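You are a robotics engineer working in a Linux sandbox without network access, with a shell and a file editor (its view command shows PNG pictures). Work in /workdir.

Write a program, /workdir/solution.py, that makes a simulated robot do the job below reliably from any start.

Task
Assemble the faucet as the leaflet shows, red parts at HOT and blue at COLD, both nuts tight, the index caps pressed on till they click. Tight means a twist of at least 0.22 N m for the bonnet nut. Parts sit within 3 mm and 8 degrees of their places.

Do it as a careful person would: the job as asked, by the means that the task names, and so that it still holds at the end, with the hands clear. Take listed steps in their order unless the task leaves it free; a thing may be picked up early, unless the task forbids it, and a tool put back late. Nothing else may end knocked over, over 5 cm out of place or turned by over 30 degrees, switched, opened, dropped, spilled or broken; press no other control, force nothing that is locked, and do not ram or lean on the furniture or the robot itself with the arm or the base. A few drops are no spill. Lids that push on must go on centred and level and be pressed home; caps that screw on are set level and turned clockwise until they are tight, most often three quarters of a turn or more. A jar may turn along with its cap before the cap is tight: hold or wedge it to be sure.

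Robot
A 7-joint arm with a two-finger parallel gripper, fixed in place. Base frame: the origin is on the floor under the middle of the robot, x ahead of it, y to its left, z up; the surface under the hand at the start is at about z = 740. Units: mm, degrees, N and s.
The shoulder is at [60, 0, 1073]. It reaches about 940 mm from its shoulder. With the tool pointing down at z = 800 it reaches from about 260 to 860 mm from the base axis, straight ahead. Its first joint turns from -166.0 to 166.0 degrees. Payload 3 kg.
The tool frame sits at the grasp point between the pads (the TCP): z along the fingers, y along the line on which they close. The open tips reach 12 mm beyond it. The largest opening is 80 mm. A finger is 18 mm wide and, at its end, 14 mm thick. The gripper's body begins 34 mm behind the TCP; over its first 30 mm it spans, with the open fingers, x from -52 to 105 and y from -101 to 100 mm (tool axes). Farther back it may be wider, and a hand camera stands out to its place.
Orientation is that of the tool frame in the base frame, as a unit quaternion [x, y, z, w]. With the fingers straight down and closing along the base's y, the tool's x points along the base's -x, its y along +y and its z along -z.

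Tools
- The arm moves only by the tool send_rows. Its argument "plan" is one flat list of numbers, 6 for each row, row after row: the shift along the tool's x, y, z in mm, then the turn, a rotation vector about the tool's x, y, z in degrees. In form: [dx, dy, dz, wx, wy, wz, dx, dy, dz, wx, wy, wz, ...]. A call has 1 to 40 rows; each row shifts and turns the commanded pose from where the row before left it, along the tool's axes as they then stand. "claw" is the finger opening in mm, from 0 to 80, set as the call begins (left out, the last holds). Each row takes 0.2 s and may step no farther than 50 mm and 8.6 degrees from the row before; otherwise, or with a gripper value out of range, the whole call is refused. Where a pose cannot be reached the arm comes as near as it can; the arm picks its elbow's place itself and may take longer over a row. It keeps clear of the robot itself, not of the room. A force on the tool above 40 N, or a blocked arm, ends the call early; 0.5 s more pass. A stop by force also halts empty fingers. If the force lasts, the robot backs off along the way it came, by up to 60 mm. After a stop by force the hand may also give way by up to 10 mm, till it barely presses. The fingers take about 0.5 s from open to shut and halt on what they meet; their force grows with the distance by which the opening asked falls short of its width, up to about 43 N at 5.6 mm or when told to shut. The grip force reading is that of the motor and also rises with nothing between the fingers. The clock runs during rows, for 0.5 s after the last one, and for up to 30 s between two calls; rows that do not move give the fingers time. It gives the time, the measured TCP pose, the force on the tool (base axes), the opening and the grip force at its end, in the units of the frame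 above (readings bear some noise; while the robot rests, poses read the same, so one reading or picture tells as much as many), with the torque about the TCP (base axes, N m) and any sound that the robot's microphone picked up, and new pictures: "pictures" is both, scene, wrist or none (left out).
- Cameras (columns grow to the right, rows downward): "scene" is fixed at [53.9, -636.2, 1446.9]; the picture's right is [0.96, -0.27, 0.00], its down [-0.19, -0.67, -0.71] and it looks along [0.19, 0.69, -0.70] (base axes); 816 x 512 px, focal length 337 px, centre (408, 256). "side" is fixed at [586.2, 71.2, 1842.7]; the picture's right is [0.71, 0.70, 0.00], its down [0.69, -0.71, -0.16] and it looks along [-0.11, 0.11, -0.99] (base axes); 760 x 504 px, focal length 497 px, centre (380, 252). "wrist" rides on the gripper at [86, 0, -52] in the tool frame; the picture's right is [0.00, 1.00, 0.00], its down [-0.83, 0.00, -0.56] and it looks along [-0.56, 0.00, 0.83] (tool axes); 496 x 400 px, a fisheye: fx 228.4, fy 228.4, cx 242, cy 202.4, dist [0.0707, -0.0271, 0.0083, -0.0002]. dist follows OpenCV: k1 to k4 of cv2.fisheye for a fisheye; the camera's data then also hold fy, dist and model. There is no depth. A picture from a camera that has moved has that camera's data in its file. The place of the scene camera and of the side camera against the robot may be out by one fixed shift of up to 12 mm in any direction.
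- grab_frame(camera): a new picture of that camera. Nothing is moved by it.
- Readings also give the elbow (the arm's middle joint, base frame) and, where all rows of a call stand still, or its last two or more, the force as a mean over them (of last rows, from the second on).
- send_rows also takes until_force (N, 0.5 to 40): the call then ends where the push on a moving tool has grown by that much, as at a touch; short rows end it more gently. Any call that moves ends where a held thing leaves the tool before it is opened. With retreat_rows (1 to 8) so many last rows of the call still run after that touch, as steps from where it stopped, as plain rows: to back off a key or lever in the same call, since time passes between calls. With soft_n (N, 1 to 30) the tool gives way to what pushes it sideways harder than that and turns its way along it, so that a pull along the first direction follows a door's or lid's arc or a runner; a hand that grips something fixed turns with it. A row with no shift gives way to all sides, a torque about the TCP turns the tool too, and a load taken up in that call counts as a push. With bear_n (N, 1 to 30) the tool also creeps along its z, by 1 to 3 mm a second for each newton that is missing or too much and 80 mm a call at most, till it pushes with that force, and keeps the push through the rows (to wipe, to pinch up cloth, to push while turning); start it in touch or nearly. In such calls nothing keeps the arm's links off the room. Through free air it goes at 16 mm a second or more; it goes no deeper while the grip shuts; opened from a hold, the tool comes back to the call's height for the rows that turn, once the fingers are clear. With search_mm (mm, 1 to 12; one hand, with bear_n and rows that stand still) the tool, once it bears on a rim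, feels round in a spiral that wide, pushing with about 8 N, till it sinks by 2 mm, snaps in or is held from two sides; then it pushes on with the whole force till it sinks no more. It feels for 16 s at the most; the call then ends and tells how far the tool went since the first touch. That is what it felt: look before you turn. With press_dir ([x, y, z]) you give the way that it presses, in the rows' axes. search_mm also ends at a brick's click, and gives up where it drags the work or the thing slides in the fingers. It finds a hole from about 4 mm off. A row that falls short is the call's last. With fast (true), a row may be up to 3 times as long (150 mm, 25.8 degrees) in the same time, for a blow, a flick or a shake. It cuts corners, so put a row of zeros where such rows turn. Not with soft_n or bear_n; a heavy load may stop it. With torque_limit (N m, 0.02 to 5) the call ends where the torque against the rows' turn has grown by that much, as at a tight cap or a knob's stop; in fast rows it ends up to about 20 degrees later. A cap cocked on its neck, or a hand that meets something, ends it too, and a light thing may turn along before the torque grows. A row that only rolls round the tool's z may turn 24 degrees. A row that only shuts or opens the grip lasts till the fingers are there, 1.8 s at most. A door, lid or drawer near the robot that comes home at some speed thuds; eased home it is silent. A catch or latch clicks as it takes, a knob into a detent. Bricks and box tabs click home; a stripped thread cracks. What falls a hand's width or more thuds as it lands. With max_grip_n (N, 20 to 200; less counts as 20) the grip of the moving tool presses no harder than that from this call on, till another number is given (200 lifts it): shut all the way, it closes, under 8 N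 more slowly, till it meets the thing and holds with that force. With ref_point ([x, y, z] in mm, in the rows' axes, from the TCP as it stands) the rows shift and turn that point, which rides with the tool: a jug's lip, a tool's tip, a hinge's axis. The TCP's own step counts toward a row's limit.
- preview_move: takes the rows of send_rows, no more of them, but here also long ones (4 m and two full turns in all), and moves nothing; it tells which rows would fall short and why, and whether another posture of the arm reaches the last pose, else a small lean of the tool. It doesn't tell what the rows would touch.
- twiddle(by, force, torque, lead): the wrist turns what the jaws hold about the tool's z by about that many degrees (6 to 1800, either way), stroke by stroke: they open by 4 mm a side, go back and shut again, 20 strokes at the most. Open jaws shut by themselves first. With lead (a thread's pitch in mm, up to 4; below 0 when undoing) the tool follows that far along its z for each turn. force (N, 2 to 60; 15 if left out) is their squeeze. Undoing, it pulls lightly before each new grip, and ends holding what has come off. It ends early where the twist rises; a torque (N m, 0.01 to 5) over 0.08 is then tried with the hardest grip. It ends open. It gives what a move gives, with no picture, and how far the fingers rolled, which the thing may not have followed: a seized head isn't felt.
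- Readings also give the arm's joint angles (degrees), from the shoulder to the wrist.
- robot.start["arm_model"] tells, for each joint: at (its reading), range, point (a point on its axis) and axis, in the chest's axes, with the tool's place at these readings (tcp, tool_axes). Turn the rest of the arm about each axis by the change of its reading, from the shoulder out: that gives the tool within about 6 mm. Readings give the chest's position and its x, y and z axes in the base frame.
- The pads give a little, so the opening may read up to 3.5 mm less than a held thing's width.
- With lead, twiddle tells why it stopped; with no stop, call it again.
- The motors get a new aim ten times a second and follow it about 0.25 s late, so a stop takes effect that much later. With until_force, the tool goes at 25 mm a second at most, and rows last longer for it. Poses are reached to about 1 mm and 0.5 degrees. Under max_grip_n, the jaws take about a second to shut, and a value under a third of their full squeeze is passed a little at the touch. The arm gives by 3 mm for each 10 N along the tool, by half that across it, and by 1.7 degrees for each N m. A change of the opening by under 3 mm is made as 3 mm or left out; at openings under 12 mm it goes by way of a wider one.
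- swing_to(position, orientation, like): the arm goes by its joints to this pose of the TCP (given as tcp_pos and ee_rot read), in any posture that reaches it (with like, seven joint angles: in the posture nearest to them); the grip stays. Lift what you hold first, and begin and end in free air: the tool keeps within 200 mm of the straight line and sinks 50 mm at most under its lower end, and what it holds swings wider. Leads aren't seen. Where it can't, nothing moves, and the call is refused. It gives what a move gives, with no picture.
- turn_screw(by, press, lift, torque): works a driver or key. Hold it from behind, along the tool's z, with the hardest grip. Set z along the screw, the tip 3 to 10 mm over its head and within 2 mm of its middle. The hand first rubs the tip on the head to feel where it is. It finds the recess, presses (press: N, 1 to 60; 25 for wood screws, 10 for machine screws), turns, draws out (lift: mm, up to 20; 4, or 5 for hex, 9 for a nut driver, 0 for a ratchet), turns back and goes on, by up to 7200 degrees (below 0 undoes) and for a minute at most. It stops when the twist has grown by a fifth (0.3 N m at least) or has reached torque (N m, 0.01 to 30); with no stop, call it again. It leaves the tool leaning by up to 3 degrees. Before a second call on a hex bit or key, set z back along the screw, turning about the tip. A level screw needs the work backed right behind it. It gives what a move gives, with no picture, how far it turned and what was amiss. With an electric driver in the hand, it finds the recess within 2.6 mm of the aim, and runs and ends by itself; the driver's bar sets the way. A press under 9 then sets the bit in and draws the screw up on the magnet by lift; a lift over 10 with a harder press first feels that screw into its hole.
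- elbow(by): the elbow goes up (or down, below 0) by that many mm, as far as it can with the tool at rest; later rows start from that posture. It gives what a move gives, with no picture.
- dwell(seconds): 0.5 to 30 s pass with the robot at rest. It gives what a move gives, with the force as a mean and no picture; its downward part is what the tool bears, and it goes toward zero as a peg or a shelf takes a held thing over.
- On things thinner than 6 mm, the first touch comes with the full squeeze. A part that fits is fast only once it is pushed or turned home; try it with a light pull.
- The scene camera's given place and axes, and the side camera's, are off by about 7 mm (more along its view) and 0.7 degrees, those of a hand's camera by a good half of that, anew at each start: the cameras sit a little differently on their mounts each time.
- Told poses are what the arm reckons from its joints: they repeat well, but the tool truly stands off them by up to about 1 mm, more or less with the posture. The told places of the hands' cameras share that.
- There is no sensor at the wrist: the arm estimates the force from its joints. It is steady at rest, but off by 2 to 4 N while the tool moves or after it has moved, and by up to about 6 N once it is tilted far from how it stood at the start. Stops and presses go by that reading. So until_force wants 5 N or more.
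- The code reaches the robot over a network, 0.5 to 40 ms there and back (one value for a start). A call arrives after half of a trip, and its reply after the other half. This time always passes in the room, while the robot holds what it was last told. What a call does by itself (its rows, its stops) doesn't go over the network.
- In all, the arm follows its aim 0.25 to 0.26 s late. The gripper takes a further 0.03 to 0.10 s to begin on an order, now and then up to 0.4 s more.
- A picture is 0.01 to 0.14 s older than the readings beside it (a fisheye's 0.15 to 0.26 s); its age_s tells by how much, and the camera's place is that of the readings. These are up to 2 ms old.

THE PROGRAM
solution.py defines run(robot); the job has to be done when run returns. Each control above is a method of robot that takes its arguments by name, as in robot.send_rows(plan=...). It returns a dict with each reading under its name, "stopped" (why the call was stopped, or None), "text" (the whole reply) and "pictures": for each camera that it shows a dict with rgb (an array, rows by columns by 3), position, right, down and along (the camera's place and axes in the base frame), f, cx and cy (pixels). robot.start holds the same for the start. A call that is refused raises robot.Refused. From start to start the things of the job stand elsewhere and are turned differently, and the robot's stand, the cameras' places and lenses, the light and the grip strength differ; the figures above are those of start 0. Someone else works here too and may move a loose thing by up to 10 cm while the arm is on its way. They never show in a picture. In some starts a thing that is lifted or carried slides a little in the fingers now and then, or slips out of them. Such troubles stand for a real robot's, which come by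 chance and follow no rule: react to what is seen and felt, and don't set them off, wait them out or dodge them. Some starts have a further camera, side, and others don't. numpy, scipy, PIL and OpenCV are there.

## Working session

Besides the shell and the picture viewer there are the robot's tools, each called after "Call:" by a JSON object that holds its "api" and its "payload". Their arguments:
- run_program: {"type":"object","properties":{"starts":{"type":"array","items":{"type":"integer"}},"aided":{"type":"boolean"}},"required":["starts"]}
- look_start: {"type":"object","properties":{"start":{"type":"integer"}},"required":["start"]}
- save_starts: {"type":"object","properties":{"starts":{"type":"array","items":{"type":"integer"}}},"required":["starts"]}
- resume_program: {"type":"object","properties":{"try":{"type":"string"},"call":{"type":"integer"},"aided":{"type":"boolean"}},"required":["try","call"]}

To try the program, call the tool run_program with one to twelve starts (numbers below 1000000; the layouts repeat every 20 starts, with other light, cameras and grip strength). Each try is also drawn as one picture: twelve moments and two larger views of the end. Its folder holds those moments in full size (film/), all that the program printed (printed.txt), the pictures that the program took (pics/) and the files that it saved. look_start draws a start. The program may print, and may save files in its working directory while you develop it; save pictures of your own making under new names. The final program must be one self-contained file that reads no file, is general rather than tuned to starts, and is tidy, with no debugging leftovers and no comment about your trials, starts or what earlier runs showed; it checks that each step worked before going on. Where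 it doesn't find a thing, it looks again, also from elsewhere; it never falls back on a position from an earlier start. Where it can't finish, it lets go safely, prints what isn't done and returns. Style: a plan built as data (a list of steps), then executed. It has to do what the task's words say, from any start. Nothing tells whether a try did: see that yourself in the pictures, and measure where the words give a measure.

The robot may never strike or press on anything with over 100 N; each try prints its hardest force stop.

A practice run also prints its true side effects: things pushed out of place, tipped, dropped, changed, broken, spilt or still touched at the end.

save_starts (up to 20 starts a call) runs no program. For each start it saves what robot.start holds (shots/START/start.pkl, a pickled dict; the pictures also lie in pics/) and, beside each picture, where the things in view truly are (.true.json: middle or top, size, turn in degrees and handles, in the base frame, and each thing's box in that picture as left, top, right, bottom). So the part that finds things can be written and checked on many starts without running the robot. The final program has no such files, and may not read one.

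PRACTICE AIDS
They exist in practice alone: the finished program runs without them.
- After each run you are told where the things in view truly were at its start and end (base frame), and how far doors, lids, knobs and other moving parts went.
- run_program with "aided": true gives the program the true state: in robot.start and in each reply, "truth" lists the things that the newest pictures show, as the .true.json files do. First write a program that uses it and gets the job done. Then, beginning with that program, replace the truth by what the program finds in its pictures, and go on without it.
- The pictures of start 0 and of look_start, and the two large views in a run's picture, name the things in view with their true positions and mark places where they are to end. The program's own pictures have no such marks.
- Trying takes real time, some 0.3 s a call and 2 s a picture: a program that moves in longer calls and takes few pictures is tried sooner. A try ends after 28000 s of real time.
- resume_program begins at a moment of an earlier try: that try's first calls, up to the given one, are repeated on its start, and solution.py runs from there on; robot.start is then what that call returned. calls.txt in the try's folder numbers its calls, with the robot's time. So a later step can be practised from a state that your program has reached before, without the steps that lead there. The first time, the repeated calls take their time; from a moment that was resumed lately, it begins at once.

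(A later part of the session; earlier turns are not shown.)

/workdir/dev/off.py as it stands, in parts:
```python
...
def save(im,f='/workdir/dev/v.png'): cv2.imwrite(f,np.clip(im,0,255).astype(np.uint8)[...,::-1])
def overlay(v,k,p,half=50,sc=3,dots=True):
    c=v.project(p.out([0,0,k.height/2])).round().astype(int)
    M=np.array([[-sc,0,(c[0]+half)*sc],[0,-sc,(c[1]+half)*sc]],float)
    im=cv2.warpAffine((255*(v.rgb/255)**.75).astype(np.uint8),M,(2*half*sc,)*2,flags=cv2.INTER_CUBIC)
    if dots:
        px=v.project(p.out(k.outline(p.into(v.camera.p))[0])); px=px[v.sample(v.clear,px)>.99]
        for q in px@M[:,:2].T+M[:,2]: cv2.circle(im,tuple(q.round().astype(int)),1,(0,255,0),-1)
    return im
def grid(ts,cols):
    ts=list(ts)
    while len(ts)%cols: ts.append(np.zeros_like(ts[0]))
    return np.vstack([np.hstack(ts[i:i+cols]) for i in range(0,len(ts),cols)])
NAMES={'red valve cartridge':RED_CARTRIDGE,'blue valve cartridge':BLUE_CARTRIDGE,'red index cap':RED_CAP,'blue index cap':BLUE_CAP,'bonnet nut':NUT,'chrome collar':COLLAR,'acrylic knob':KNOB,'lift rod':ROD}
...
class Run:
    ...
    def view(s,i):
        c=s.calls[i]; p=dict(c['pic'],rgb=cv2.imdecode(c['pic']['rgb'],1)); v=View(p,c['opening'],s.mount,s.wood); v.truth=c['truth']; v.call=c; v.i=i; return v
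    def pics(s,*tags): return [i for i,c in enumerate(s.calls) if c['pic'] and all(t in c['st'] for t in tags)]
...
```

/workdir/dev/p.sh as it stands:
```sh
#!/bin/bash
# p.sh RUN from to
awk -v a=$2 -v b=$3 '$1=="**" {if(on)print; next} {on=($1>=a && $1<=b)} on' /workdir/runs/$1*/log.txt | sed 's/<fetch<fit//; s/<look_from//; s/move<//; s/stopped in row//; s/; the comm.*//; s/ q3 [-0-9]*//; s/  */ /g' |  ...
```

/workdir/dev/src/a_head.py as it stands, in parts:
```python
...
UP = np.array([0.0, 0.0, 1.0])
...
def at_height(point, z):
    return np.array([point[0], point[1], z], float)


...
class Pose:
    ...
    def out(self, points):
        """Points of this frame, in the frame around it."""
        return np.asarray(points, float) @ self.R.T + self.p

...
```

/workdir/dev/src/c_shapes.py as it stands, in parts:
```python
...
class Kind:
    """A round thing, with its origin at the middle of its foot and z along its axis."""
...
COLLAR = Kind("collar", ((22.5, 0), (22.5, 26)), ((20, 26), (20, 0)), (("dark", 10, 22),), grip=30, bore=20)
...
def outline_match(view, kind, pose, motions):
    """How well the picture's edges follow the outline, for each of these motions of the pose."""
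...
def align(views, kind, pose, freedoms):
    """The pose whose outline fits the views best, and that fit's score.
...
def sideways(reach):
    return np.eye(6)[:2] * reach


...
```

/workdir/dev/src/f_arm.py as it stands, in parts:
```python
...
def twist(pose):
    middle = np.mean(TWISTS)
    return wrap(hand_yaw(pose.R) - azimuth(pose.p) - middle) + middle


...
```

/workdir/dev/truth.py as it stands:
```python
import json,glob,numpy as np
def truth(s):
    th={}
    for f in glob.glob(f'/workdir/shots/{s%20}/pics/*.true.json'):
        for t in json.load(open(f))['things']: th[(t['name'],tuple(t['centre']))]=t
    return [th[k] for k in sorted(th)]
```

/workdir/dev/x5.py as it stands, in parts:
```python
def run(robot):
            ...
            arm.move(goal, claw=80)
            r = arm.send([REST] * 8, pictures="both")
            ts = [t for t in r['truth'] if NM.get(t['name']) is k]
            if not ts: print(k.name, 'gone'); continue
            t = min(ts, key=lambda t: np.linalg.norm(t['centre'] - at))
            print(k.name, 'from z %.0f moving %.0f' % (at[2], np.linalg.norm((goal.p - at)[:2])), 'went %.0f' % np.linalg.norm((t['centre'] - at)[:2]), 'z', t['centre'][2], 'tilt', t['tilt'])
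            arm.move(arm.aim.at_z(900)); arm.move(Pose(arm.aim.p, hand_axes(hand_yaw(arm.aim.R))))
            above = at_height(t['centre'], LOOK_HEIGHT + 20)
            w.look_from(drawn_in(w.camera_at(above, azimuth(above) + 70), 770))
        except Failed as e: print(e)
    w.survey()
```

Call:
{"api": "run_program", "payload": {"starts": [60,65,68,69,70,75], "aided": true}}

```text
start 60: the program ran to its end; ended at 240 s after 152 calls; force stops 0; side effects: fc skirt hot on the floor; picture: runs/024_start60/film.png
truly, at the start (base frame, mm): red valve cartridge middle [692.0, 267.0, 772.0], turned -142.0 degrees; chrome collar middle [480.0, 618.0, 753.0], turned -80.0 degrees; acrylic knob middle [661.0, -74.0, 757.0], turned -87.0 degrees; blue valve cartridge middle [466.0, 174.0, 772.0], turned -56.0 degrees; chrome collar middle [460.0, 418.0, 753.0], turned 21.0 degrees; acrylic knob middle [579.0, -104.0, 757.0], turned 176.0 degrees; lift rod middle [490.0, -150.0, 790.0], turned -113.0 degrees; bonnet nut middle [690.0, 557.0, 750.0], turned -34.0 degrees; red index cap middle [516.0, 32.0, 747.0], turned 158.0 degrees; bonnet nut middle [592.0, 425.0, 750.0], turned -142.0 degrees; blue index cap middle [463.0, 51.0, 747.0], turned 157.0 degrees
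truly, at the end (base frame, mm): red valve cartridge middle [705.0, 294.0, 750.0], turned 130.0 degrees; chrome collar middle [-617.0, -66.0, 23.0], turned -122.0 degrees; acrylic knob middle [687.0, 14.0, 765.0], turned -164.0 degrees; blue valve cartridge middle [426.0, 188.0, 750.0], turned -109.0 degrees; chrome collar middle [495.0, 348.0, 763.0], turned 0.0 degrees; acrylic knob middle [537.0, -106.0, 765.0], turned -160.0 degrees; lift rod middle [491.0, -153.0, 791.0], turned -113.0 degrees; bonnet nut middle [682.0, 529.0, 750.0], turned -25.0 degrees; red index cap middle [516.0, 32.0, 747.0], turned 158.0 degrees; bonnet nut middle [544.0, 346.0, 750.0], turned -141.0 degrees; blue index cap middle [463.0, 51.0, 747.0], turned 157.0 degrees; rod block middle [491.0, -151.0, 755.0], turned -114.0 degrees
[30] red cartridge from z 823 moving 60 went 30 z 750.0 tilt 90
[45] blue cartridge from z 872 moving 1 went 41 z 750.0 tilt 90
[58] bonnet nut from z 890 moving 0 went 94 z 750.0 tilt 0
[71] bonnet nut from z 890 moving 0 went 27 z 750.0 tilt 0
[84] knob from z 891 moving 0 went 40 z 765.0 tilt 90
[97] knob from z 890 moving 1 went 89 z 765.0 tilt 90
[114] collar from z 890 moving 1 went 202 z 753.0 tilt 0
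[127] collar from z 889 moving 1 went 82 z 763.0 tilt 90
[142] lift rod from z 856 moving 61 went 2 z 791.0 tilt 2

start 65: the program ran to its end; ended at 246 s after 191 calls; force stops 0; side effects: none; picture: runs/024_start65/film.png
truly, at the start (base frame, mm): red valve cartridge middle [119.0, 687.0, 772.0], turned 78.0 degrees; chrome collar middle [-75.0, 642.0, 753.0], turned 14.0 degrees; acrylic knob middle [477.0, 312.0, 757.0], turned 55.0 degrees; blue valve cartridge middle [243.0, 421.0, 772.0], turned -146.0 degrees; chrome collar middle [347.0, 341.0, 753.0], turned -2.0 degrees; acrylic knob middle [627.0, 367.0, 757.0], turned 178.0 degrees; lift rod middle [531.0, 120.0, 790.0], turned -28.0 degrees; bonnet nut middle [99.0, 593.0, 750.0], turned 120.0 degrees; red index cap middle [521.0, 243.0, 747.0], turned -53.0 degrees; bonnet nut middle [234.0, 665.0, 750.0], turned 106.0 degrees; blue index cap middle [325.0, 240.0, 747.0], turned -117.0 degrees; rod block middle [529.0, 119.0, 755.0], turned -28.0 degrees
truly, at the end (base frame, mm): red valve cartridge middle [80.0, 704.0, 750.0], turned 68.0 degrees; chrome collar middle [-76.0, 645.0, 753.0], turned 15.0 degrees; acrylic knob middle [478.0, 313.0, 757.0], turned 56.0 degrees; blue valve cartridge middle [243.0, 422.0, 772.0], turned -145.0 degrees; chrome collar middle [352.0, 354.0, 753.0], turned -1.0 degrees; acrylic knob middle [624.0, 307.0, 757.0], turned 178.0 degrees; lift rod middle [533.0, 121.0, 790.0], turned -28.0 degrees; bonnet nut middle [106.0, 590.0, 750.0], turned 120.0 degrees; red index cap middle [522.0, 243.0, 747.0], turned -53.0 degrees; bonnet nut middle [235.0, 665.0, 750.0], turned 106.0 degrees; blue index cap middle [319.0,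 235.0, 750.0], turned -96.0 degrees; rod block middle [533.0, 118.0, 755.0], turned -28.0 degrees
'name': 'red valve cartridge', 'centre': [119.0, 687.0, 772.0], 'size': [19.0, 19.0, 64.0], 'yaw': 78.0, 'tilt': 0, 'foot_top_z': [740.0, 804.0]}, {'name': 'chrome collar', 'centre': [-75.0, 642.0, 753.0], 'size': [49.0, 49.0, 26.0], 'yaw': 14.0, 'tilt': 0, 'foot_top_z': [740.0, 766.0]}, {'name': 'acrylic knob', 'centre': [477.0, 312.0, 757.0], 'size': [52.0, 49.0, 34.0], 'yaw': 55.0, 'tilt': 0, 'foot_top_z': [740.0, 774.0]}, {'name': 'blue valve cartridge', 'centre': [243.0, 421.0, 772.0], 'size': [19.0, 19.0, 64.0], 'yaw': -146.0, 'tilt': 0, 'foot_top_z': [740.0, 804.0]}, {'name': 'chrome collar', 'centre': [347.0, 341.0, 753.0], 'size': [49.0, 49.0, 26.0], 'yaw': -2.0, 'tilt': 0, 'foot_top_z': [740.0, 766.0]}, {'name': 'acrylic knob', 'centre': [627.0, 367.0, 757.0], 'size': [52.0, 49.0, 34.0], 'yaw': 178.0, 'tilt': 0, 'foot_top_z': [740.0, 774.0]}, {'name': 'lift rod', 'centre': [531.0, 120.0, 790.0], 'size': [14.0, 14.0, 91.0], 'yaw': -28.0, 'tilt': 2, 'foot_top_z': [745.0, 836.0]}, {'name': 'bonnet nut', 'centre': [99.0, 593.0, 750.0], 'size': [37.0, 37.0, 20.0], 'yaw': 120.0, 'tilt': 0, 'foot_top_z': [740.0, 760.0]}, {'name': 'red index cap', 'centre': [521.0, 243.0, 747.0], 'size': [20.0, 20.0, 15.0], 'yaw': -53.0, 'tilt': 0, 'foot_top_z': [740.0, 755.0]}, {'name': 'bonnet nut', 'centre': [234.0, 665.0, 750.0], 'size': [37.0, 37.0, 20.0], 'yaw': 106.0, 'tilt': 0, 'foot_top_z': [740.0, 760.0]}, {'name': 'blue index cap', 'centre': [325.0, 240.0, 747.0], 'size': [20.0, 20.0, 15.0], 'yaw': -117.0, 'tilt': 0, 'foot_top_z': [740.0, 755.0]}, {'name': 'rod block', 'centre': [529.0, 119.0, 755.0], 'size': [50.0, 50.0, 30.0], 'yaw': -28.0, 'tilt': 0, 'foot_top_z': [740.0, 770.0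]}, {'name': 'leaflet', 'centre': [467.0, 698.0, 873.0], 'size': [420.0, 193.0, 265.0], 'yaw': -47.0, 'tilt': 0, 'foot_top_z': [740.0, 1005.0]}], 'pictures': {}}
[30] red cartridge from z 836 moving 0 went 43 z 750.0 tilt 90
[45] blue cartridge from z 862 moving 60 went 2 z 772.0 tilt 0
[60] bonnet nut from z 805 moving 60 went 5 z 750.0 tilt 0
[75] bonnet nut from z 817 moving 1 went 1 z 750.0 tilt 0
[90] knob from z 852 moving 1 went 2 z 757.0 tilt 0
[105] knob from z 838 moving 0 went 59 z 757.0 tilt 0
[120] red cap from z 794 moving 0 went 1 z 747.0 tilt 0
[135] blue cap from z 804 moving 0 went 8 z 750.0 tilt 90
[150] collar from z 826 moving 60 went 13 z 753.0 tilt 0
[165] collar from z 864 moving 1 went 4 z 753.0 tilt 0
[180] lift rod from z 866 moving 60 went 1 z 790.0 tilt 5

start 68: the program ran to its end; ended at 251 s after 193 calls; force stops 0; side effects: none; picture: runs/024_start68/film.png
truly, at the start (base frame, mm): red valve cartridge middle [52.0, 628.0, 772.0], turned 115.0 degrees; chrome collar middle [116.0, 465.0, 753.0], turned -132.0 degrees; acrylic knob middle [520.0, 401.0, 757.0], turned 52.0 degrees; blue valve cartridge middle [236.0, 656.0, 772.0], turned 151.0 degrees; chrome collar middle [196.0, 428.0, 753.0], turned 132.0 degrees; acrylic knob middle [561.0, 185.0, 757.0], turned -136.0 degrees; lift rod middle [469.0, 268.0, 790.0], turned -13.0 degrees; bonnet nut middle [155.0, 636.0, 750.0], turned 4.0 degrees; red index cap middle [425.0, 139.0, 747.0], turned 18.0 degrees; bonnet nut middle [171.0, 555.0, 750.0], turned 28.0 degrees; blue index cap middle [348.0, 296.0, 747.0], turned 1.0 degrees; rod block middle [468.0, 267.0, 755.0], turned -13.0 degrees
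truly, at the end (base frame, mm): red valve cartridge middle [52.0, 627.0, 772.0], turned 115.0 degrees; chrome collar middle [116.0, 466.0, 753.0], turned -132.0 degrees; acrylic knob middle [519.0, 400.0, 757.0], turned 52.0 degrees; blue valve cartridge middle [203.0, 628.0, 750.0], turned 142.0 degrees; chrome collar middle [214.0, 433.0, 753.0], turned 131.0 degrees; acrylic knob middle [560.0, 184.0, 757.0], turned -136.0 degrees; lift rod middle [471.0, 269.0, 790.0], turned -12.0 degrees; bonnet nut middle [158.0, 609.0, 758.0], turned -3.0 degrees; red index cap middle [424.0, 142.0, 747.0], turned 17.0 degrees; bonnet nut middle [175.0, 552.0, 750.0], turned 29.0 degrees; blue index cap middle [348.0, 296.0, 747.0], turned 2.0 degrees; rod block middle [468.0, 267.0, 755.0], turned -13.0 degrees
[{'name': 'red valve cartridge', 'centre': [52.0, 628.0, 772.0], 'size': [19.0, 19.0, 64.0], 'yaw': 115.0, 'tilt': 0, 'foot_top_z': [740.0, 804.0]}, {'name': 'chrome collar', 'centre': [116.0, 465.0, 753.0], 'size': [49.0, 49.0, 26.0], 'yaw': -132.0, 'tilt': 0, 'foot_top_z': [740.0, 766.0]}, {'name': 'acrylic knob', 'centre': [520.0, 401.0, 757.0], 'size': [52.0, 49.0, 34.0], 'yaw': 52.0, 'tilt': 0, 'foot_top_z': [740.0, 774.0]}, {'name': 'blue valve cartridge', 'centre': [236.0, 656.0, 772.0], 'size': [19.0, 19.0, 64.0], 'yaw': 151.0, 'tilt': 0, 'foot_top_z': [740.0, 804.0]}, {'name': 'chrome collar', 'centre': [196.0, 428.0, 753.0], 'size': [49.0, 49.0, 26.0], 'yaw': 132.0, 'tilt': 0, 'foot_top_z': [740.0, 766.0]}, {'name': 'acrylic knob', 'centre': [561.0, 185.0, 757.0], 'size': [52.0, 49.0, 34.0], 'yaw': -136.0, 'tilt': 0, 'foot_top_z': [740.0, 774.0]}, {'name': 'lift rod', 'centre': [469.0, 268.0, 790.0], 'size': [14.0, 14.0, 91.0], 'yaw': -13.0, 'tilt': 2, 'foot_top_z':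 [745.0, 836.0]}, {'name': 'bonnet nut', 'centre': [155.0, 636.0, 750.0], 'size': [37.0, 37.0, 20.0], 'yaw': 4.0, 'tilt': 0, 'foot_top_z': [740.0, 760.0]}, {'name': 'red index cap', 'centre': [425.0, 139.0, 747.0], 'size': [20.0, 20.0, 15.0], 'yaw': 18.0, 'tilt': 0, 'foot_top_z': [740.0, 755.0]}, {'name': 'bonnet nut', 'centre': [171.0, 555.0, 750.0], 'size': [37.0, 37.0, 20.0], 'yaw': 28.0, 'tilt': 0, 'foot_top_z': [740.0, 760.0]}, {'name': 'blue index cap', 'centre': [348.0, 296.0, 747.0], 'size': [20.0, 20.0, 15.0], 'yaw': 1.0, 'tilt': 0, 'foot_top_z': [740.0, 755.0]}, {'name': 'rod block', 'centre': [468.0, 267.0, 755.0], 'size': [50.0, 50.0, 30.0], 'yaw': -13.0, 'tilt': 0, 'foot_top_z': [740.0, 770.0]}, {'name': 'leaflet', 'centre': [516.0, 694.0, 873.0], 'size': [420.0, 193.0, 265.0], 'yaw': -41.0, 'tilt': 0, 'foot_top_z': [740.0, 1005.0]}], 'pictures': {}}
[32] red cartridge from z 863 moving 1 went 0 z 772.0 tilt 0
[47] blue cartridge from z 835 moving 60 went 45 z 750.0 tilt 90
[62] bonnet nut from z 875 moving 60 went 4 z 750.0 tilt 0
[77] bonnet nut from z 874 moving 59 went 27 z 758.0 tilt 90
[92] knob from z 844 moving 1 went 1 z 757.0 tilt 0
[107] knob from z 805 moving 0 went 0 z 757.0 tilt 0
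[122] red cap from z 824 moving 60 went 3 z 747.0 tilt 0
[137] blue cap from z 801 moving 0 went 1 z 747.0 tilt 0
[152] collar from z 850 moving 0 went 0 z 753.0 tilt 0
[167] collar from z 869 moving 60 went 20 z 753.0 tilt 0
[182] lift rod from z 867 moving 0 went 1 z 790.0 tilt 6

start 69: the program ran to its end; ended at 246 s after 189 calls; force stops 0; side effects: none; picture: runs/024_start69/film.png
truly, at the start (base frame, mm): red valve cartridge middle [321.0, 637.0, 772.0], turned -74.0 degrees; chrome collar middle [116.0, 572.0, 753.0], turned 128.0 degrees; acrylic knob middle [323.0, 286.0, 757.0], turned 24.0 degrees; blue valve cartridge middle [250.0, 659.0, 772.0], turned -99.0 degrees; chrome collar middle [146.0, 434.0, 753.0], turned -170.0 degrees; acrylic knob middle [494.0, 415.0, 757.0], turned -80.0 degrees; lift rod middle [627.0, 238.0, 790.0], turned -58.0 degrees; bonnet nut middle [203.0, 752.0, 750.0], turned -23.0 degrees; red index cap middle [507.0, 142.0, 747.0], turned -49.0 degrees; bonnet nut middle [196.0, 629.0, 750.0], turned 127.0 degrees; blue index cap middle [474.0, 324.0, 747.0], turned -7.0 degrees
truly, at the end (base frame, mm): red valve cartridge middle [322.0, 636.0, 772.0], turned -74.0 degrees; chrome collar middle [115.0, 570.0, 753.0], turned 128.0 degrees; acrylic knob middle [323.0, 285.0, 757.0], turned 24.0 degrees; blue valve cartridge middle [246.0, 672.0, 772.0], turned -95.0 degrees; chrome collar middle [145.0, 433.0, 753.0], turned -170.0 degrees; acrylic knob middle [537.0, 369.0, 757.0], turned 177.0 degrees; lift rod middle [627.0, 241.0, 790.0], turned -92.0 degrees; bonnet nut middle [204.0, 738.0, 750.0], turned -26.0 degrees; red index cap middle [506.0, 144.0, 747.0], turned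 -49.0 degrees; bonnet nut middle [266.0, 647.0, 750.0], turned 172.0 degrees; blue index cap middle [474.0, 325.0, 747.0], turned -7.0 degrees; rod block middle [626.0, 238.0, 755.0], turned -58.0 degrees
: 'red valve cartridge', 'centre': [321.0, 637.0, 772.0], 'size': [19.0, 19.0, 64.0], 'yaw': -74.0, 'tilt': 0, 'foot_top_z': [740.0, 804.0]}, {'name': 'chrome collar', 'centre': [116.0, 572.0, 753.0], 'size': [49.0, 49.0, 26.0], 'yaw': 128.0, 'tilt': 0, 'foot_top_z': [740.0, 766.0]}, {'name': 'acrylic knob', 'centre': [323.0, 286.0, 757.0], 'size': [52.0, 49.0, 34.0], 'yaw': 24.0, 'tilt': 0, 'foot_top_z': [740.0, 774.0]}, {'name': 'blue valve cartridge', 'centre': [250.0, 659.0, 772.0], 'size': [19.0, 19.0, 64.0], 'yaw': -99.0, 'tilt': 0, 'foot_top_z': [740.0, 804.0]}, {'name': 'chrome collar', 'centre': [146.0, 434.0, 753.0], 'size': [49.0, 49.0, 26.0], 'yaw': -170.0, 'tilt': 0, 'foot_top_z': [740.0, 766.0]}, {'name': 'acrylic knob', 'centre': [494.0, 415.0, 757.0], 'size': [52.0, 49.0, 34.0], 'yaw': -80.0, 'tilt': 0, 'foot_top_z': [740.0, 774.0]}, {'name': 'lift rod', 'centre': [627.0, 238.0, 790.0], 'size': [14.0, 14.0, 91.0], 'yaw': -58.0, 'tilt': 2, 'foot_top_z': [745.0, 836.0]}, {'name': 'bonnet nut', 'centre': [203.0, 752.0, 750.0], 'size': [37.0, 37.0, 20.0], 'yaw': -23.0, 'tilt': 0, 'foot_top_z': [740.0, 760.0]}, {'name': 'red index cap', 'centre': [507.0, 142.0, 747.0], 'size': [20.0, 20.0, 15.0], 'yaw': -49.0, 'tilt': 0, 'foot_top_z': [740.0, 755.0]}, {'name': 'bonnet nut', 'centre': [196.0, 629.0, 750.0], 'size': [37.0, 37.0, 20.0], 'yaw': 127.0, 'tilt': 0, 'foot_top_z': [740.0, 760.0]}, {'name': 'blue index cap', 'centre': [474.0, 324.0, 747.0], 'size': [20.0, 20.0, 15.0], 'yaw': -7.0, 'tilt': 0, 'foot_top_z': [740.0, 755.0]}, {'name': 'rod block', 'centre':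 [625.0, 238.0, 755.0], 'size': [50.0, 50.0, 30.0], 'yaw': -58.0, 'tilt': 0, 'foot_top_z': [740.0, 770.0]}, {'name': 'leaflet', 'centre': [530.0, 682.0, 873.0], 'size': [420.0, 193.0, 265.0], 'yaw': -39.0, 'tilt': 0, 'foot_top_z': [740.0, 1005.0]}], 'pictures': {}}
[28] red cartridge from z 878 moving 0 went 1 z 772.0 tilt 0
[43] blue cartridge from z 841 moving 0 went 1 z 772.0 tilt 0
[58] bonnet nut from z 872 moving 60 went 72 z 750.0 tilt 180
[73] bonnet nut from z 820 moving 60 went 14 z 750.0 tilt 0
[88] knob from z 868 moving 0 went 0 z 757.0 tilt 0
[103] knob from z 818 moving 60 went 62 z 757.0 tilt 180
[118] red cap from z 872 moving 60 went 3 z 747.0 tilt 0
[133] blue cap from z 861 moving 0 went 2 z 747.0 tilt 0
[148] collar from z 862 moving 59 went 1 z 753.0 tilt 0
[163] collar from z 865 moving 1 went 0 z 753.0 tilt 0
[178] lift rod from z 880 moving 60 went 4 z 790.0 tilt 4

start 70: the program ran to its end; ended at 240 s after 150 calls; force stops 0; side effects: fc knob hot on the floor; picture: runs/024_start70/film.png
truly, at the start (base frame, mm): red valve cartridge middle [473.0, 426.0, 772.0], turned 69.0 degrees; chrome collar middle [660.0, 302.0, 753.0], turned 103.0 degrees; acrylic knob middle [426.0, 70.0, 757.0], turned -28.0 degrees; blue valve cartridge middle [691.0, 159.0, 772.0], turned -9.0 degrees; chrome collar middle [443.0, 520.0, 753.0], turned 97.0 degrees; acrylic knob middle [662.0, -11.0, 757.0], turned -78.0 degrees; lift rod middle [617.0, -199.0, 790.0], turned -55.0 degrees; bonnet nut middle [688.0, 485.0, 750.0], turned 23.0 degrees; red index cap middle [487.0, -61.0, 747.0], turned -23.0 degrees; bonnet nut middle [632.0, 412.0, 750.0], turned -54.0 degrees; blue index cap middle [555.0, -59.0, 747.0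], turned 163.0 degrees
truly, at the end (base frame, mm): red valve cartridge middle [473.0, 425.0, 772.0], turned 69.0 degrees; chrome collar middle [669.0, 444.0, 763.0], turned 145.0 degrees; acrylic knob middle [391.0, -471.0, 25.0], turned 10.0 degrees; blue valve cartridge middle [716.0, 120.0, 750.0], turned 3.0 degrees; chrome collar middle [366.0, 654.0, 753.0], turned -36.0 degrees; acrylic knob middle [662.0, -11.0, 757.0], turned -78.0 degrees; lift rod middle [618.0, -198.0, 790.0], turned -55.0 degrees; bonnet nut middle [688.0, 495.0, 758.0], turned 46.0 degrees; red index cap middle [449.0, 48.0, 747.0], turned -158.0 degrees; bonnet nut middle [616.0, 455.0, 750.0], turned -54.0 degrees; blue index cap middle [555.0, -59.0, 747.0], turned 163.0 degrees; rod block middle [616.0, -200.0, 755.0], turned -55.0 degrees
[28] red cartridge from z 836 moving 1 went 0 z 772.0 tilt 0
[43] blue cartridge from z 849 moving 1 went 47 z 750.0 tilt 90
[56] bonnet nut from z 889 moving 1 went 41 z 750.0 tilt 0
[69] bonnet nut from z 889 moving 0 went 0 z 758.0 tilt 90
[82] knob from z 890 moving 1 went 255 z 757.0 tilt 0
[97] red cap from z 890 moving 1 went 112 z 747.0 tilt 180
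[112] collar from z 889 moving 0 went 139 z 763.0 tilt 90
[125] collar from z 889 moving 1 went 149 z 753.0 tilt 180
[140] lift rod from z 871 moving 0 went 1 z 790.0 tilt 4

start 75: the program ran to its end; ended at 267 s after 154 calls; force stops 0; side effects: fc skirt hot on the floor; fc skirt cold on the floor; fc nut cold was dropped, not set down; fc nut hot was dropped, not set down; fc knob cold was dropped, not set down; picture: runs/024_start75/film.png
truly, at the start (base frame, mm): red valve cartridge middle [478.0, 258.0, 772.0], turned -128.0 degrees; chrome collar middle [615.0, 363.0, 753.0], turned 162.0 degrees; acrylic knob middle [517.0, 50.0, 757.0], turned -75.0 degrees; blue valve cartridge middle [721.0, 135.0, 772.0], turned -16.0 degrees; chrome collar middle [455.0, 493.0, 753.0], turned -90.0 degrees; acrylic knob middle [625.0, -288.0, 757.0], turned 32.0 degrees; lift rod middle [625.0, -111.0, 790.0], turned -55.0 degrees; bonnet nut middle [499.0, 343.0, 750.0], turned -1.0 degrees; red index cap middle [503.0, -180.0, 747.0], turned -18.0 degrees; bonnet nut middle [538.0, 241.0, 750.0], turned 81.0 degrees; blue index cap middle [428.0, 134.0, 747.0], turned 113.0 degrees
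truly, at the end (base frame, mm): red valve cartridge middle [464.0, 297.0, 750.0], turned -170.0 degrees; chrome collar middle [156.0, 940.0, 13.0], turned -54.0 degrees; acrylic knob middle [517.0, 50.0, 757.0], turned -75.0 degrees; blue valve cartridge middle [716.0, 171.0, 750.0], turned 14.0 degrees; chrome collar middle [91.0, 832.0, 13.0], turned -61.0 degrees; acrylic knob middle [645.0, -302.0, 765.0], turned -50.0 degrees; lift rod middle [626.0, -112.0, 790.0], turned -54.0 degrees; bonnet nut middle [488.0, 414.0, 750.0], turned 6.0 degrees; red index cap middle [498.0, -167.0, 750.0], turned 21.0 degrees; bonnet nut middle [494.0, 297.0, 750.0], turned 75.0 degrees; blue index cap middle [431.0, 238.0, 747.0], turned 87.0 degrees; rod block middle [624.0, -112.0, 755.0], turned -55.0 degrees
[28] red cartridge from z 816 moving 60 went 42 z 750.0 tilt 90
[43] blue cartridge from z 829 moving 60 went 37 z 750.0 tilt 90
[56] bonnet nut from z 890 moving 1 went 68 z 750.0 tilt 0
[69] bonnet nut from z 889 moving 0 went 69 z 750.0 tilt 0
[84] knob from z 888 moving 1 went 22 z 765.0 tilt 90
[97] red cap from z 889 moving 1 went 11 z 750.0 tilt 90
[110] blue cap from z 890 moving 1 went 101 z 747.0 tilt 0
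[123] collar from z 889 moving 0 went 210 z 753.0 tilt 0
[136] collar from z 889 moving 0 went 701 z 13.0 tilt 0
[148] SLIDE move<pick held lift rod off [ 0.9  0.3 45.6] tilt 4 was [ 0.6  0.4 -0.5] 2 z 874
[148] the lift rod slipped out of the fingers
```

```bash
cd /workdir/dev
cat > fallen.py <<'E'
from off import *
def cases():
    for n in sorted(glob.glob('/workdir/runs/024_*')):
        r=Run(n)
        for i,c in enumerate(r.calls):
            if c['pic'] and c['st']==['look','look_from']:
                v=r.view(i); ts=[t for t in c['truth'] if t['name'] in NAMES]
                t=min(ts,key=lambda t:np.linalg.norm((t['centre']-v.camera.p)[:2]))
                if t['centre'][2]>700 and np.linalg.norm((t['centre']-v.camera.p)[:2])<100: yield n[-2:],r,v,t
if __name__=='__main__':
    ts=[]
    for n,r,v,t in cases():
        if t['tilt']>3:
            k=NAMES[t['name']]; im=overlay(v,k,Pose(np.array(t['centre'])-k.height/2*UP),50,2,False); cv2.putText(im,'%s %d %d'%(n,v.i,t['tilt']),(3,14),0,.5,(255,255,0),1); ts.append(im)
            if t['tilt'] in (90,180) and 'cart' not in k.name: print(n,v.i,t['name'],t['size'],t['foot_top_z'])
    save(grid(ts,7))
E
python fallen.py; grep -h "preview\|row" /workdir/runs/024_start65/printed.txt | head -3 | cut -c1-900
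```

```text
60 88 acrylic knob [52.0, 49.0, 34.0] [732.0, 797.0]
60 101 acrylic knob [52.0, 49.0, 34.0] [732.0, 797.0]
60 131 chrome collar [49.0, 49.0, 26.0] [731.0, 795.0]
65 139 blue index cap [20.0, 20.0, 15.0] [736.0, 763.0]
68 81 bonnet nut [37.0, 37.0, 20.0] [736.0, 781.0]
69 62 bonnet nut [37.0, 37.0, 20.0] [740.0, 760.0]
69 107 acrylic knob [52.0, 49.0, 34.0] [740.0, 774.0]
70 101 red index cap [20.0, 20.0, 15.0] [740.0, 755.0]
70 116 chrome collar [49.0, 49.0, 26.0] [730.0, 795.0]
70 129 chrome collar [49.0, 49.0, 26.0] [740.0, 766.0]
75 88 acrylic knob [52.0, 49.0, 34.0] [730.0, 800.0]
75 101 red index cap [20.0, 20.0, 15.0] [736.0, 763.0]
[19] {'stopped': None, 'text': 'would fall short: row 3 (row 3: the arm is stretched; short by 401.0 mm and 0.0 degrees; no clear posture reaches the last pose from here)', 'would fall short': 'row 3 (row 3: the arm is stretched; short by 401.0 mm and 0.0 degrees; no clear posture reaches the last pose from here)', 'truth': [{'name': 'red valve cartridge', 'centre': [119.0, 687.0, 772.0], 'size': [19.0, 19.0, 64.0], 'yaw': 78.0, 'tilt': 0, 'foot_top_z': [740.0, 804.0]}, {'name': 'chrome collar', 'centre': [-75.0, 642.0, 753.0], 'size': [49.0, 49.0, 26.0], 'yaw': 14.0, 'tilt': 0, 'foot_top_z': [740.0, 766.0]}, {'name': 'acrylic knob', 'centre': [477.0, 312.0, 757.0], 'size': [52.0, 49.0, 34.0], 'yaw': 55.0, 'tilt': 0, 'foot_top_z': [740.0, 774.0]}, {'name': 'blue valve cartridge', 'centre': [243.0, 421.0, 772.0], 'size': [19.0, 19.0, 64.0], 'yaw': -146.0, 'tilt': 0, 'foot_top_z': [740.0, 
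```

View /workdir/dev/v.png

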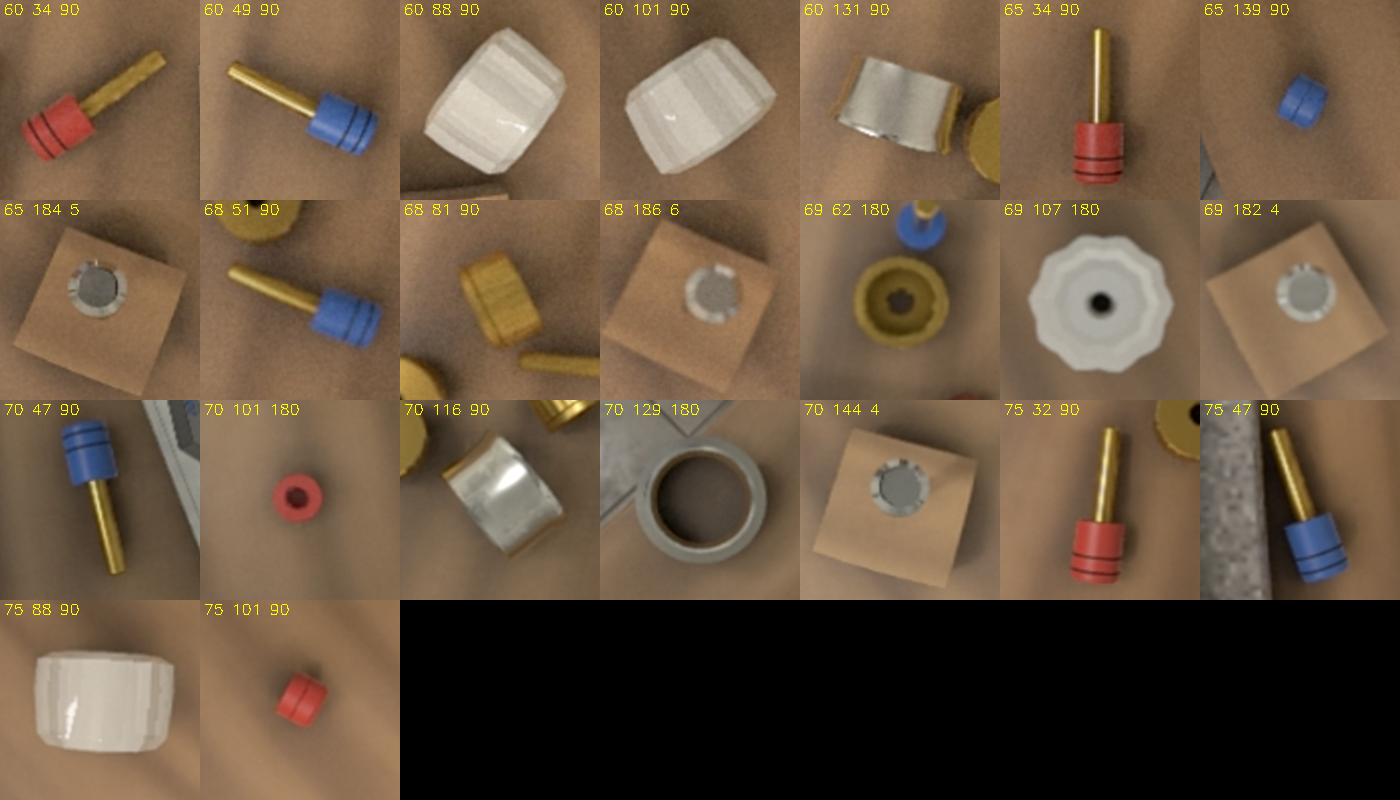

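```bash
cd /workdir; for r in runs/02[12]_*; do grep "lower<fit.*held lift rod\|look<fit.*held lift rod" $r/log.txt | sed 's/.*fit //; s/ tw.*held lift rod//' | tr '\n' '|' | cut -c1-170; echo; done | grep . ; cd dev; cat > t21.py <<'E'
from fallen import *
from dataclasses import replace
# profile fit for the collar and undersides
S=[]
for n in sorted(glob.glob('/workdir/runs/022_*')):
    r=Run(n)
    for i in r.pics('pick'):
        c=r.calls[i]; ts=[t for t in c['truth'] if t['name']=='chrome collar' and np.linalg.norm((t['centre']-c['p'])[:2])<6]
        if ts and not c['held']: S.append((r.view(i),Pose(at_height(c['p'],740))))
ts=[overlay(v,COLLAR,p,60,3,False) for v,p in S[:3]]
for n,r,v,t in cases():
    if t['tilt']==90 and 'collar' in t['name']: ts.append(overlay(v,COLLAR,Pose(np.array(t['centre'])-13*UP),45,4,False))
    if t['tilt']==180:
        k=NAMES[t['name']]; p,_=align([v],Kind('x',((k.radius,0),(k.radius,.1))),Pose(at_height(t['centre'],740+k.height)),sideways(3))
        rs=np.arange(2,27,.25); sc=[outline_match(v,Kind('x',((q,0),(q,.01))),p,np.zeros((1,6)))[0] for q in rs]
        print(k.name,[(float(rs[j]),round(float(sc[j]),2)) for j in range(1,len(rs)-1) if sc[j]>max(sc[j-1],sc[j+1],.08)])
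save(grid(ts,5))
for prof,rims in ((COLLAR.profile,COLLAR.rims),(((24.5,0),(22.5,26)),((20,26),)),(((24.5,0),(22.5,26)),((20,26),(20,0))),(((24.5,0),(24.5,3),(22.5,3.1),(22.5,26)),((20,26),(20,0))),(((24.5,0),(22.5,6),(22.5,26)),((20,26),(20,0))),(((23.5,0),(22.5,26)),((20,26),(20,0)))):
    k=replace(COLLAR,profile=prof,rims=rims); R=[align([v],k,p,sideways(3)) for v,p in S]
    print(prof,len(rims),np.mean([s for _,s in R]).round(3),np.mean([v.tool.R.T@(a.p-p.p) for (a,_),(v,p) in zip(R,S)],0))
E
python t21.py
```

```text
[760.2  41.  887.4] off [-1.2  0.1  0.2] tilt 1 |[759.7  40.  848.8] off [-1.2  0.6  0.6] tilt 1 |
[608.8 139.9 887.9] off [ 0.9  0.9 -0.5] tilt 2 |[610.  140.8 848.7] off [ 0.7  0.1 -0.7] tilt 1 stopped in row 17: touch|
[610.1 190.1 887.8] off [-1.1  0.  -0.5] tilt 1 |[609.3 190.1 849. ] off [-1.1  0.2 -0.3] tilt 1 stopped in row 17: touch|
[ 609.1 -111.3  888.5] off [-0.1  0.2 -0.4] tilt 1 |[ 609.1 -110.9  849.4] off [-1.1 -0.6  0.5] tilt 1 |
[402.  529.4 887.9] off [1.9 0.3 0.3] tilt 2 |[402.8 529.7 849.1] off [0.8 0.4 0.5] tilt 0 |
[759.7  40.7 888. ] off [-0.5  1.8 -0.3] tilt 2 |[761.   41.  848.8] off [-0.2  2.1  0.5] tilt 1 |
[368.1 635.7 888.6] off [-2.   0.6 -0.2] tilt 1 |[369.1 635.3 849.2] off [-0.9  0.2 -0.6] tilt 1 stopped in row 17: touch|
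[367.6 494.4 887.7] off [0.6 1.5 0.1] tilt 2 |[368.2 495.7 849.1] off [-0.2  1.5 -0.5] tilt 2 stopped in row 17: touch|
[366.  494.9 889.3] off [-0.5  1.4  0. ] tilt 1 |[366.7 495.2 849.7] off [-0.8  1.  -0.6] tilt 1 stopped in row 17: touch|
bonnet nut [(3.75, 0.26), (5.0, 0.24), (10.25, 0.14), (13.5, 0.31), (18.25, 0.26)]
knob [(3.0, 0.49), (16.25, 0.1), (25.25, 0.24)]
red cap [(4.5, 0.3), (9.75, 0.31)]
collar [(15.75, 0.21), (19.25, 0.24), (21.5, 0.28), (25.25, 0.09)]
((22.5, 0), (22.5, 26)) 2 0.242 [1.44 0.53 0.05]
((24.5, 0), (22.5, 26)) 1 0.266 [1.36 0.24 0.05]
((24.5, 0), (22.5, 26)) 2 0.251 [1.24 0.22 0.05]
((24.5, 0), (24.5, 3), (22.5, 3.1), (22.5, 26)) 2 0.208 [1.36 0.33 0.05]
((24.5, 0), (22.5, 6), (22.5, 26)) 2 0.225 [1.26 0.35 0.05]
((23.5, 0), (22.5, 26)) 2 0.252 [1.49 0.43 0.05]
```

View /workdir/dev/v.png

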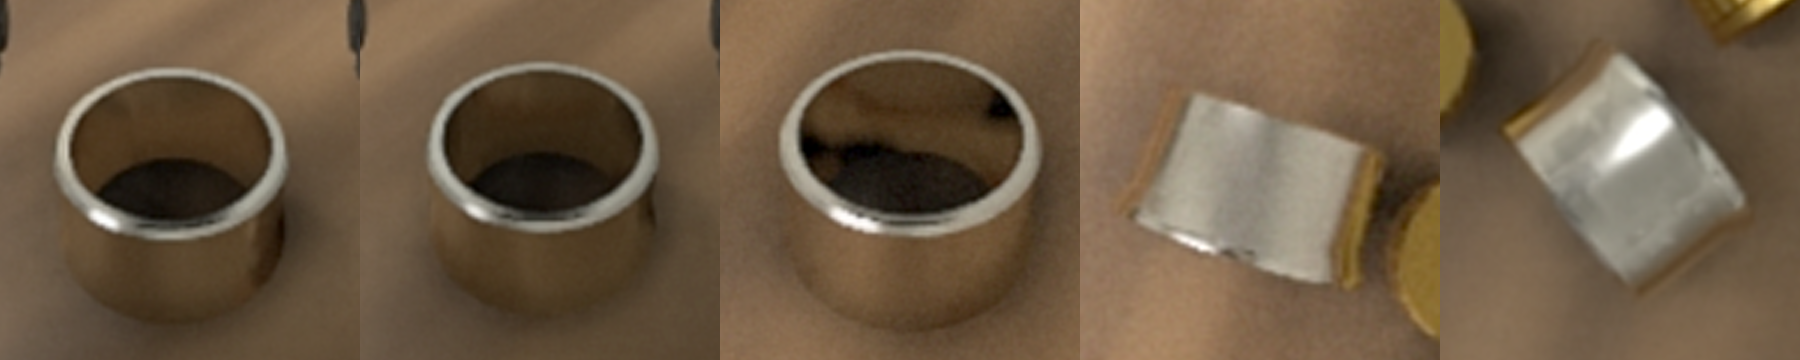

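```bash
cd /workdir/dev; cat > t22.py <<'E'
from off import *
for n in sorted(glob.glob('/workdir/runs/02[12]_*')):
    r=Run(n); out=[]
    for i,c in enumerate(r.calls):
        if any('snap' in t for t in c['text']):
            z=lambda j:[t['foot_top_z'][0] for t in r.calls[j]['truth'] if 'index' in t['name'] and np.linalg.norm((t['centre']-c['p'])[:2])<6]
            out.append('%s %s>%s>%s'%('<'.join(c['st'][:2]),z(i-1),z(i),z(-1)))
    s=[]; prev=None
    for i,c in enumerate(r.calls):
        if c['st'][:2]==['move','tighten'] and r.calls[i-1]['st'][0]=='grip' and r.calls[i-1]['opening']<40 and c['opening']<37:
            d=twist(Pose(r.calls[i-1]['p'],r.calls[i-1]['R']))-twist(Pose(c['p'],c['R'])); s.append('%d%s'%(d,'*' if c['text'] else '') if d<205 or c['text'] else '.')
        if c['st'][:2]==['move','let_go'] and s and s[-1]!='|': s.append('|')
    print(n[-2:],''.join(x if x in '.|' else ' '+x for x in s),out)
E
python t22.py; ./p.sh 022_start49 214 224 140
```

```text
22 .. 180*.. 84* 87* 24* 24*|..... 64* 10*| []
23  []
24 ..... 39* 13*|..... 123*. 4* 5*| ['move<press [845.0]>[844.0]>[844.0]', 'move<lower [846.0]>[846.0]>[846.0]']
30 ..... 47* 18*|..... 39* 12*| ['move<press [845.0]>[844.0]>[844.0]', 'grip<let_go [845.0]>[846.0]>[846.0]']
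31 ..... 63* 3*|..... 52* 3*| []
38 ..... 42* 10* []
40 ..... 48* 117* 21* 26*|..... 53* 24*| ['move<press [845.0]>[844.0]>[844.0]', 'move<lower [846.0]>[846.0]>[846.0]']
41 ..... 43* 10*|..... 55* 0*| ['move<press [845.0]>[844.0]>[844.0]', 'move<press [845.0]>[844.0]>[844.0]']
42 ..... 35* 8*|..... 47* 82* 23* 20*| ['move<press [845.0]>[844.0]>[844.0]', 'move<press [845.0]>[844.0]>[844.0]']
44 ..... 58* 1*|...... 3* 2*| ['move<lower [846.0]>[846.0]>[846.0]', 'move<lower [846.0]>[846.0]>[846.0]']
46 ..... 46* 108* 49* 18*|..... 55*. 1* 4*| ['fit [849.0]>[844.0]>[844.0]', 'grip<let_go [845.0]>[846.0]>[846.0]']
47 ..... 45* 8*|..... 55* 2*| []
48 ..... 48* 21*|..... 43* 81*.. 21* 140* 20* 19*| ['move<press [845.0]>[844.0]>[844.0]', 'move<press [845.0]>[844.0]>[844.0]']
49 ..... 56* 185* 4* 3*|..... 45* 15*| ['move<press [845.0]>[844.0]>[844.0]', 'move<lower [846.0]>[846.0]>[846.0]']
52 ..... 39* 16*|..... 59* 3* []
53 ..... 46* 53*|..... 61* 3* []
214 399.8 let_go<fit [317.5 516.9 884.8] tw 67 ln 0 o 30.7/0 F [ 1. -0.4 -0.7] Tz 0.07 
215 400.6 travel<press [317.5 516.9 884.8] tw 67 ln 0 o 0.0/20 F [ 0.8 -0.6 -0.6] Tz 0.07 
216 402.7 lower<press [317.7 517.2 873. ] tw 67 ln 0 o 0.0/20 F [ 1.5 -1.1 0.7] Tz 0.26 8: touch
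217 403.7 press [317.8 517.3 872.9] tw 67 ln 0 o 0.0/20 F [ 1.4 -1.8 4.1] Tz 0.26 
218 404.6 press [317.7 517.3 872.8] tw 67 ln 0 o 0.0/20 F [ 1.9 -1.5 8. ] Tz 0.26 
219 405.5 press [317.7 517.5 872.7] tw 67 ln 0 o 0.0/19 F [ 1.4 -2.5 11.9] Tz 0.27 
220 406.4 press [317.7 517.6 872.6] tw 67 ln 0 o 0.0/19 F [ 0.5 -4.4 16.3] Tz 0.26 
221 407.4 press [317.7 517.6 871.7] tw 67 ln 0 o 0.0/19 F [-0.5 -4.6 19.1] Tz 0.28 heard: snap
222 408.1 press [317.1 516.6 886. ] tw 67 ln 0 o 0.0/20 F [ 0.4 0. -1.2] Tz 0.21 
223 409.5 travel<measure<find [446.6 403. 885. ] tw 64 ln 0 o 0.0/19 F [ 1. 0.1 -0.3] Tz 0.17 
224 410.2 look<measure<find [446.5 403.2 885.5] tw 64 ln 0 o 0.0/20 F [ 0.5 -0.3 -0.6] Tz 0.16 
```

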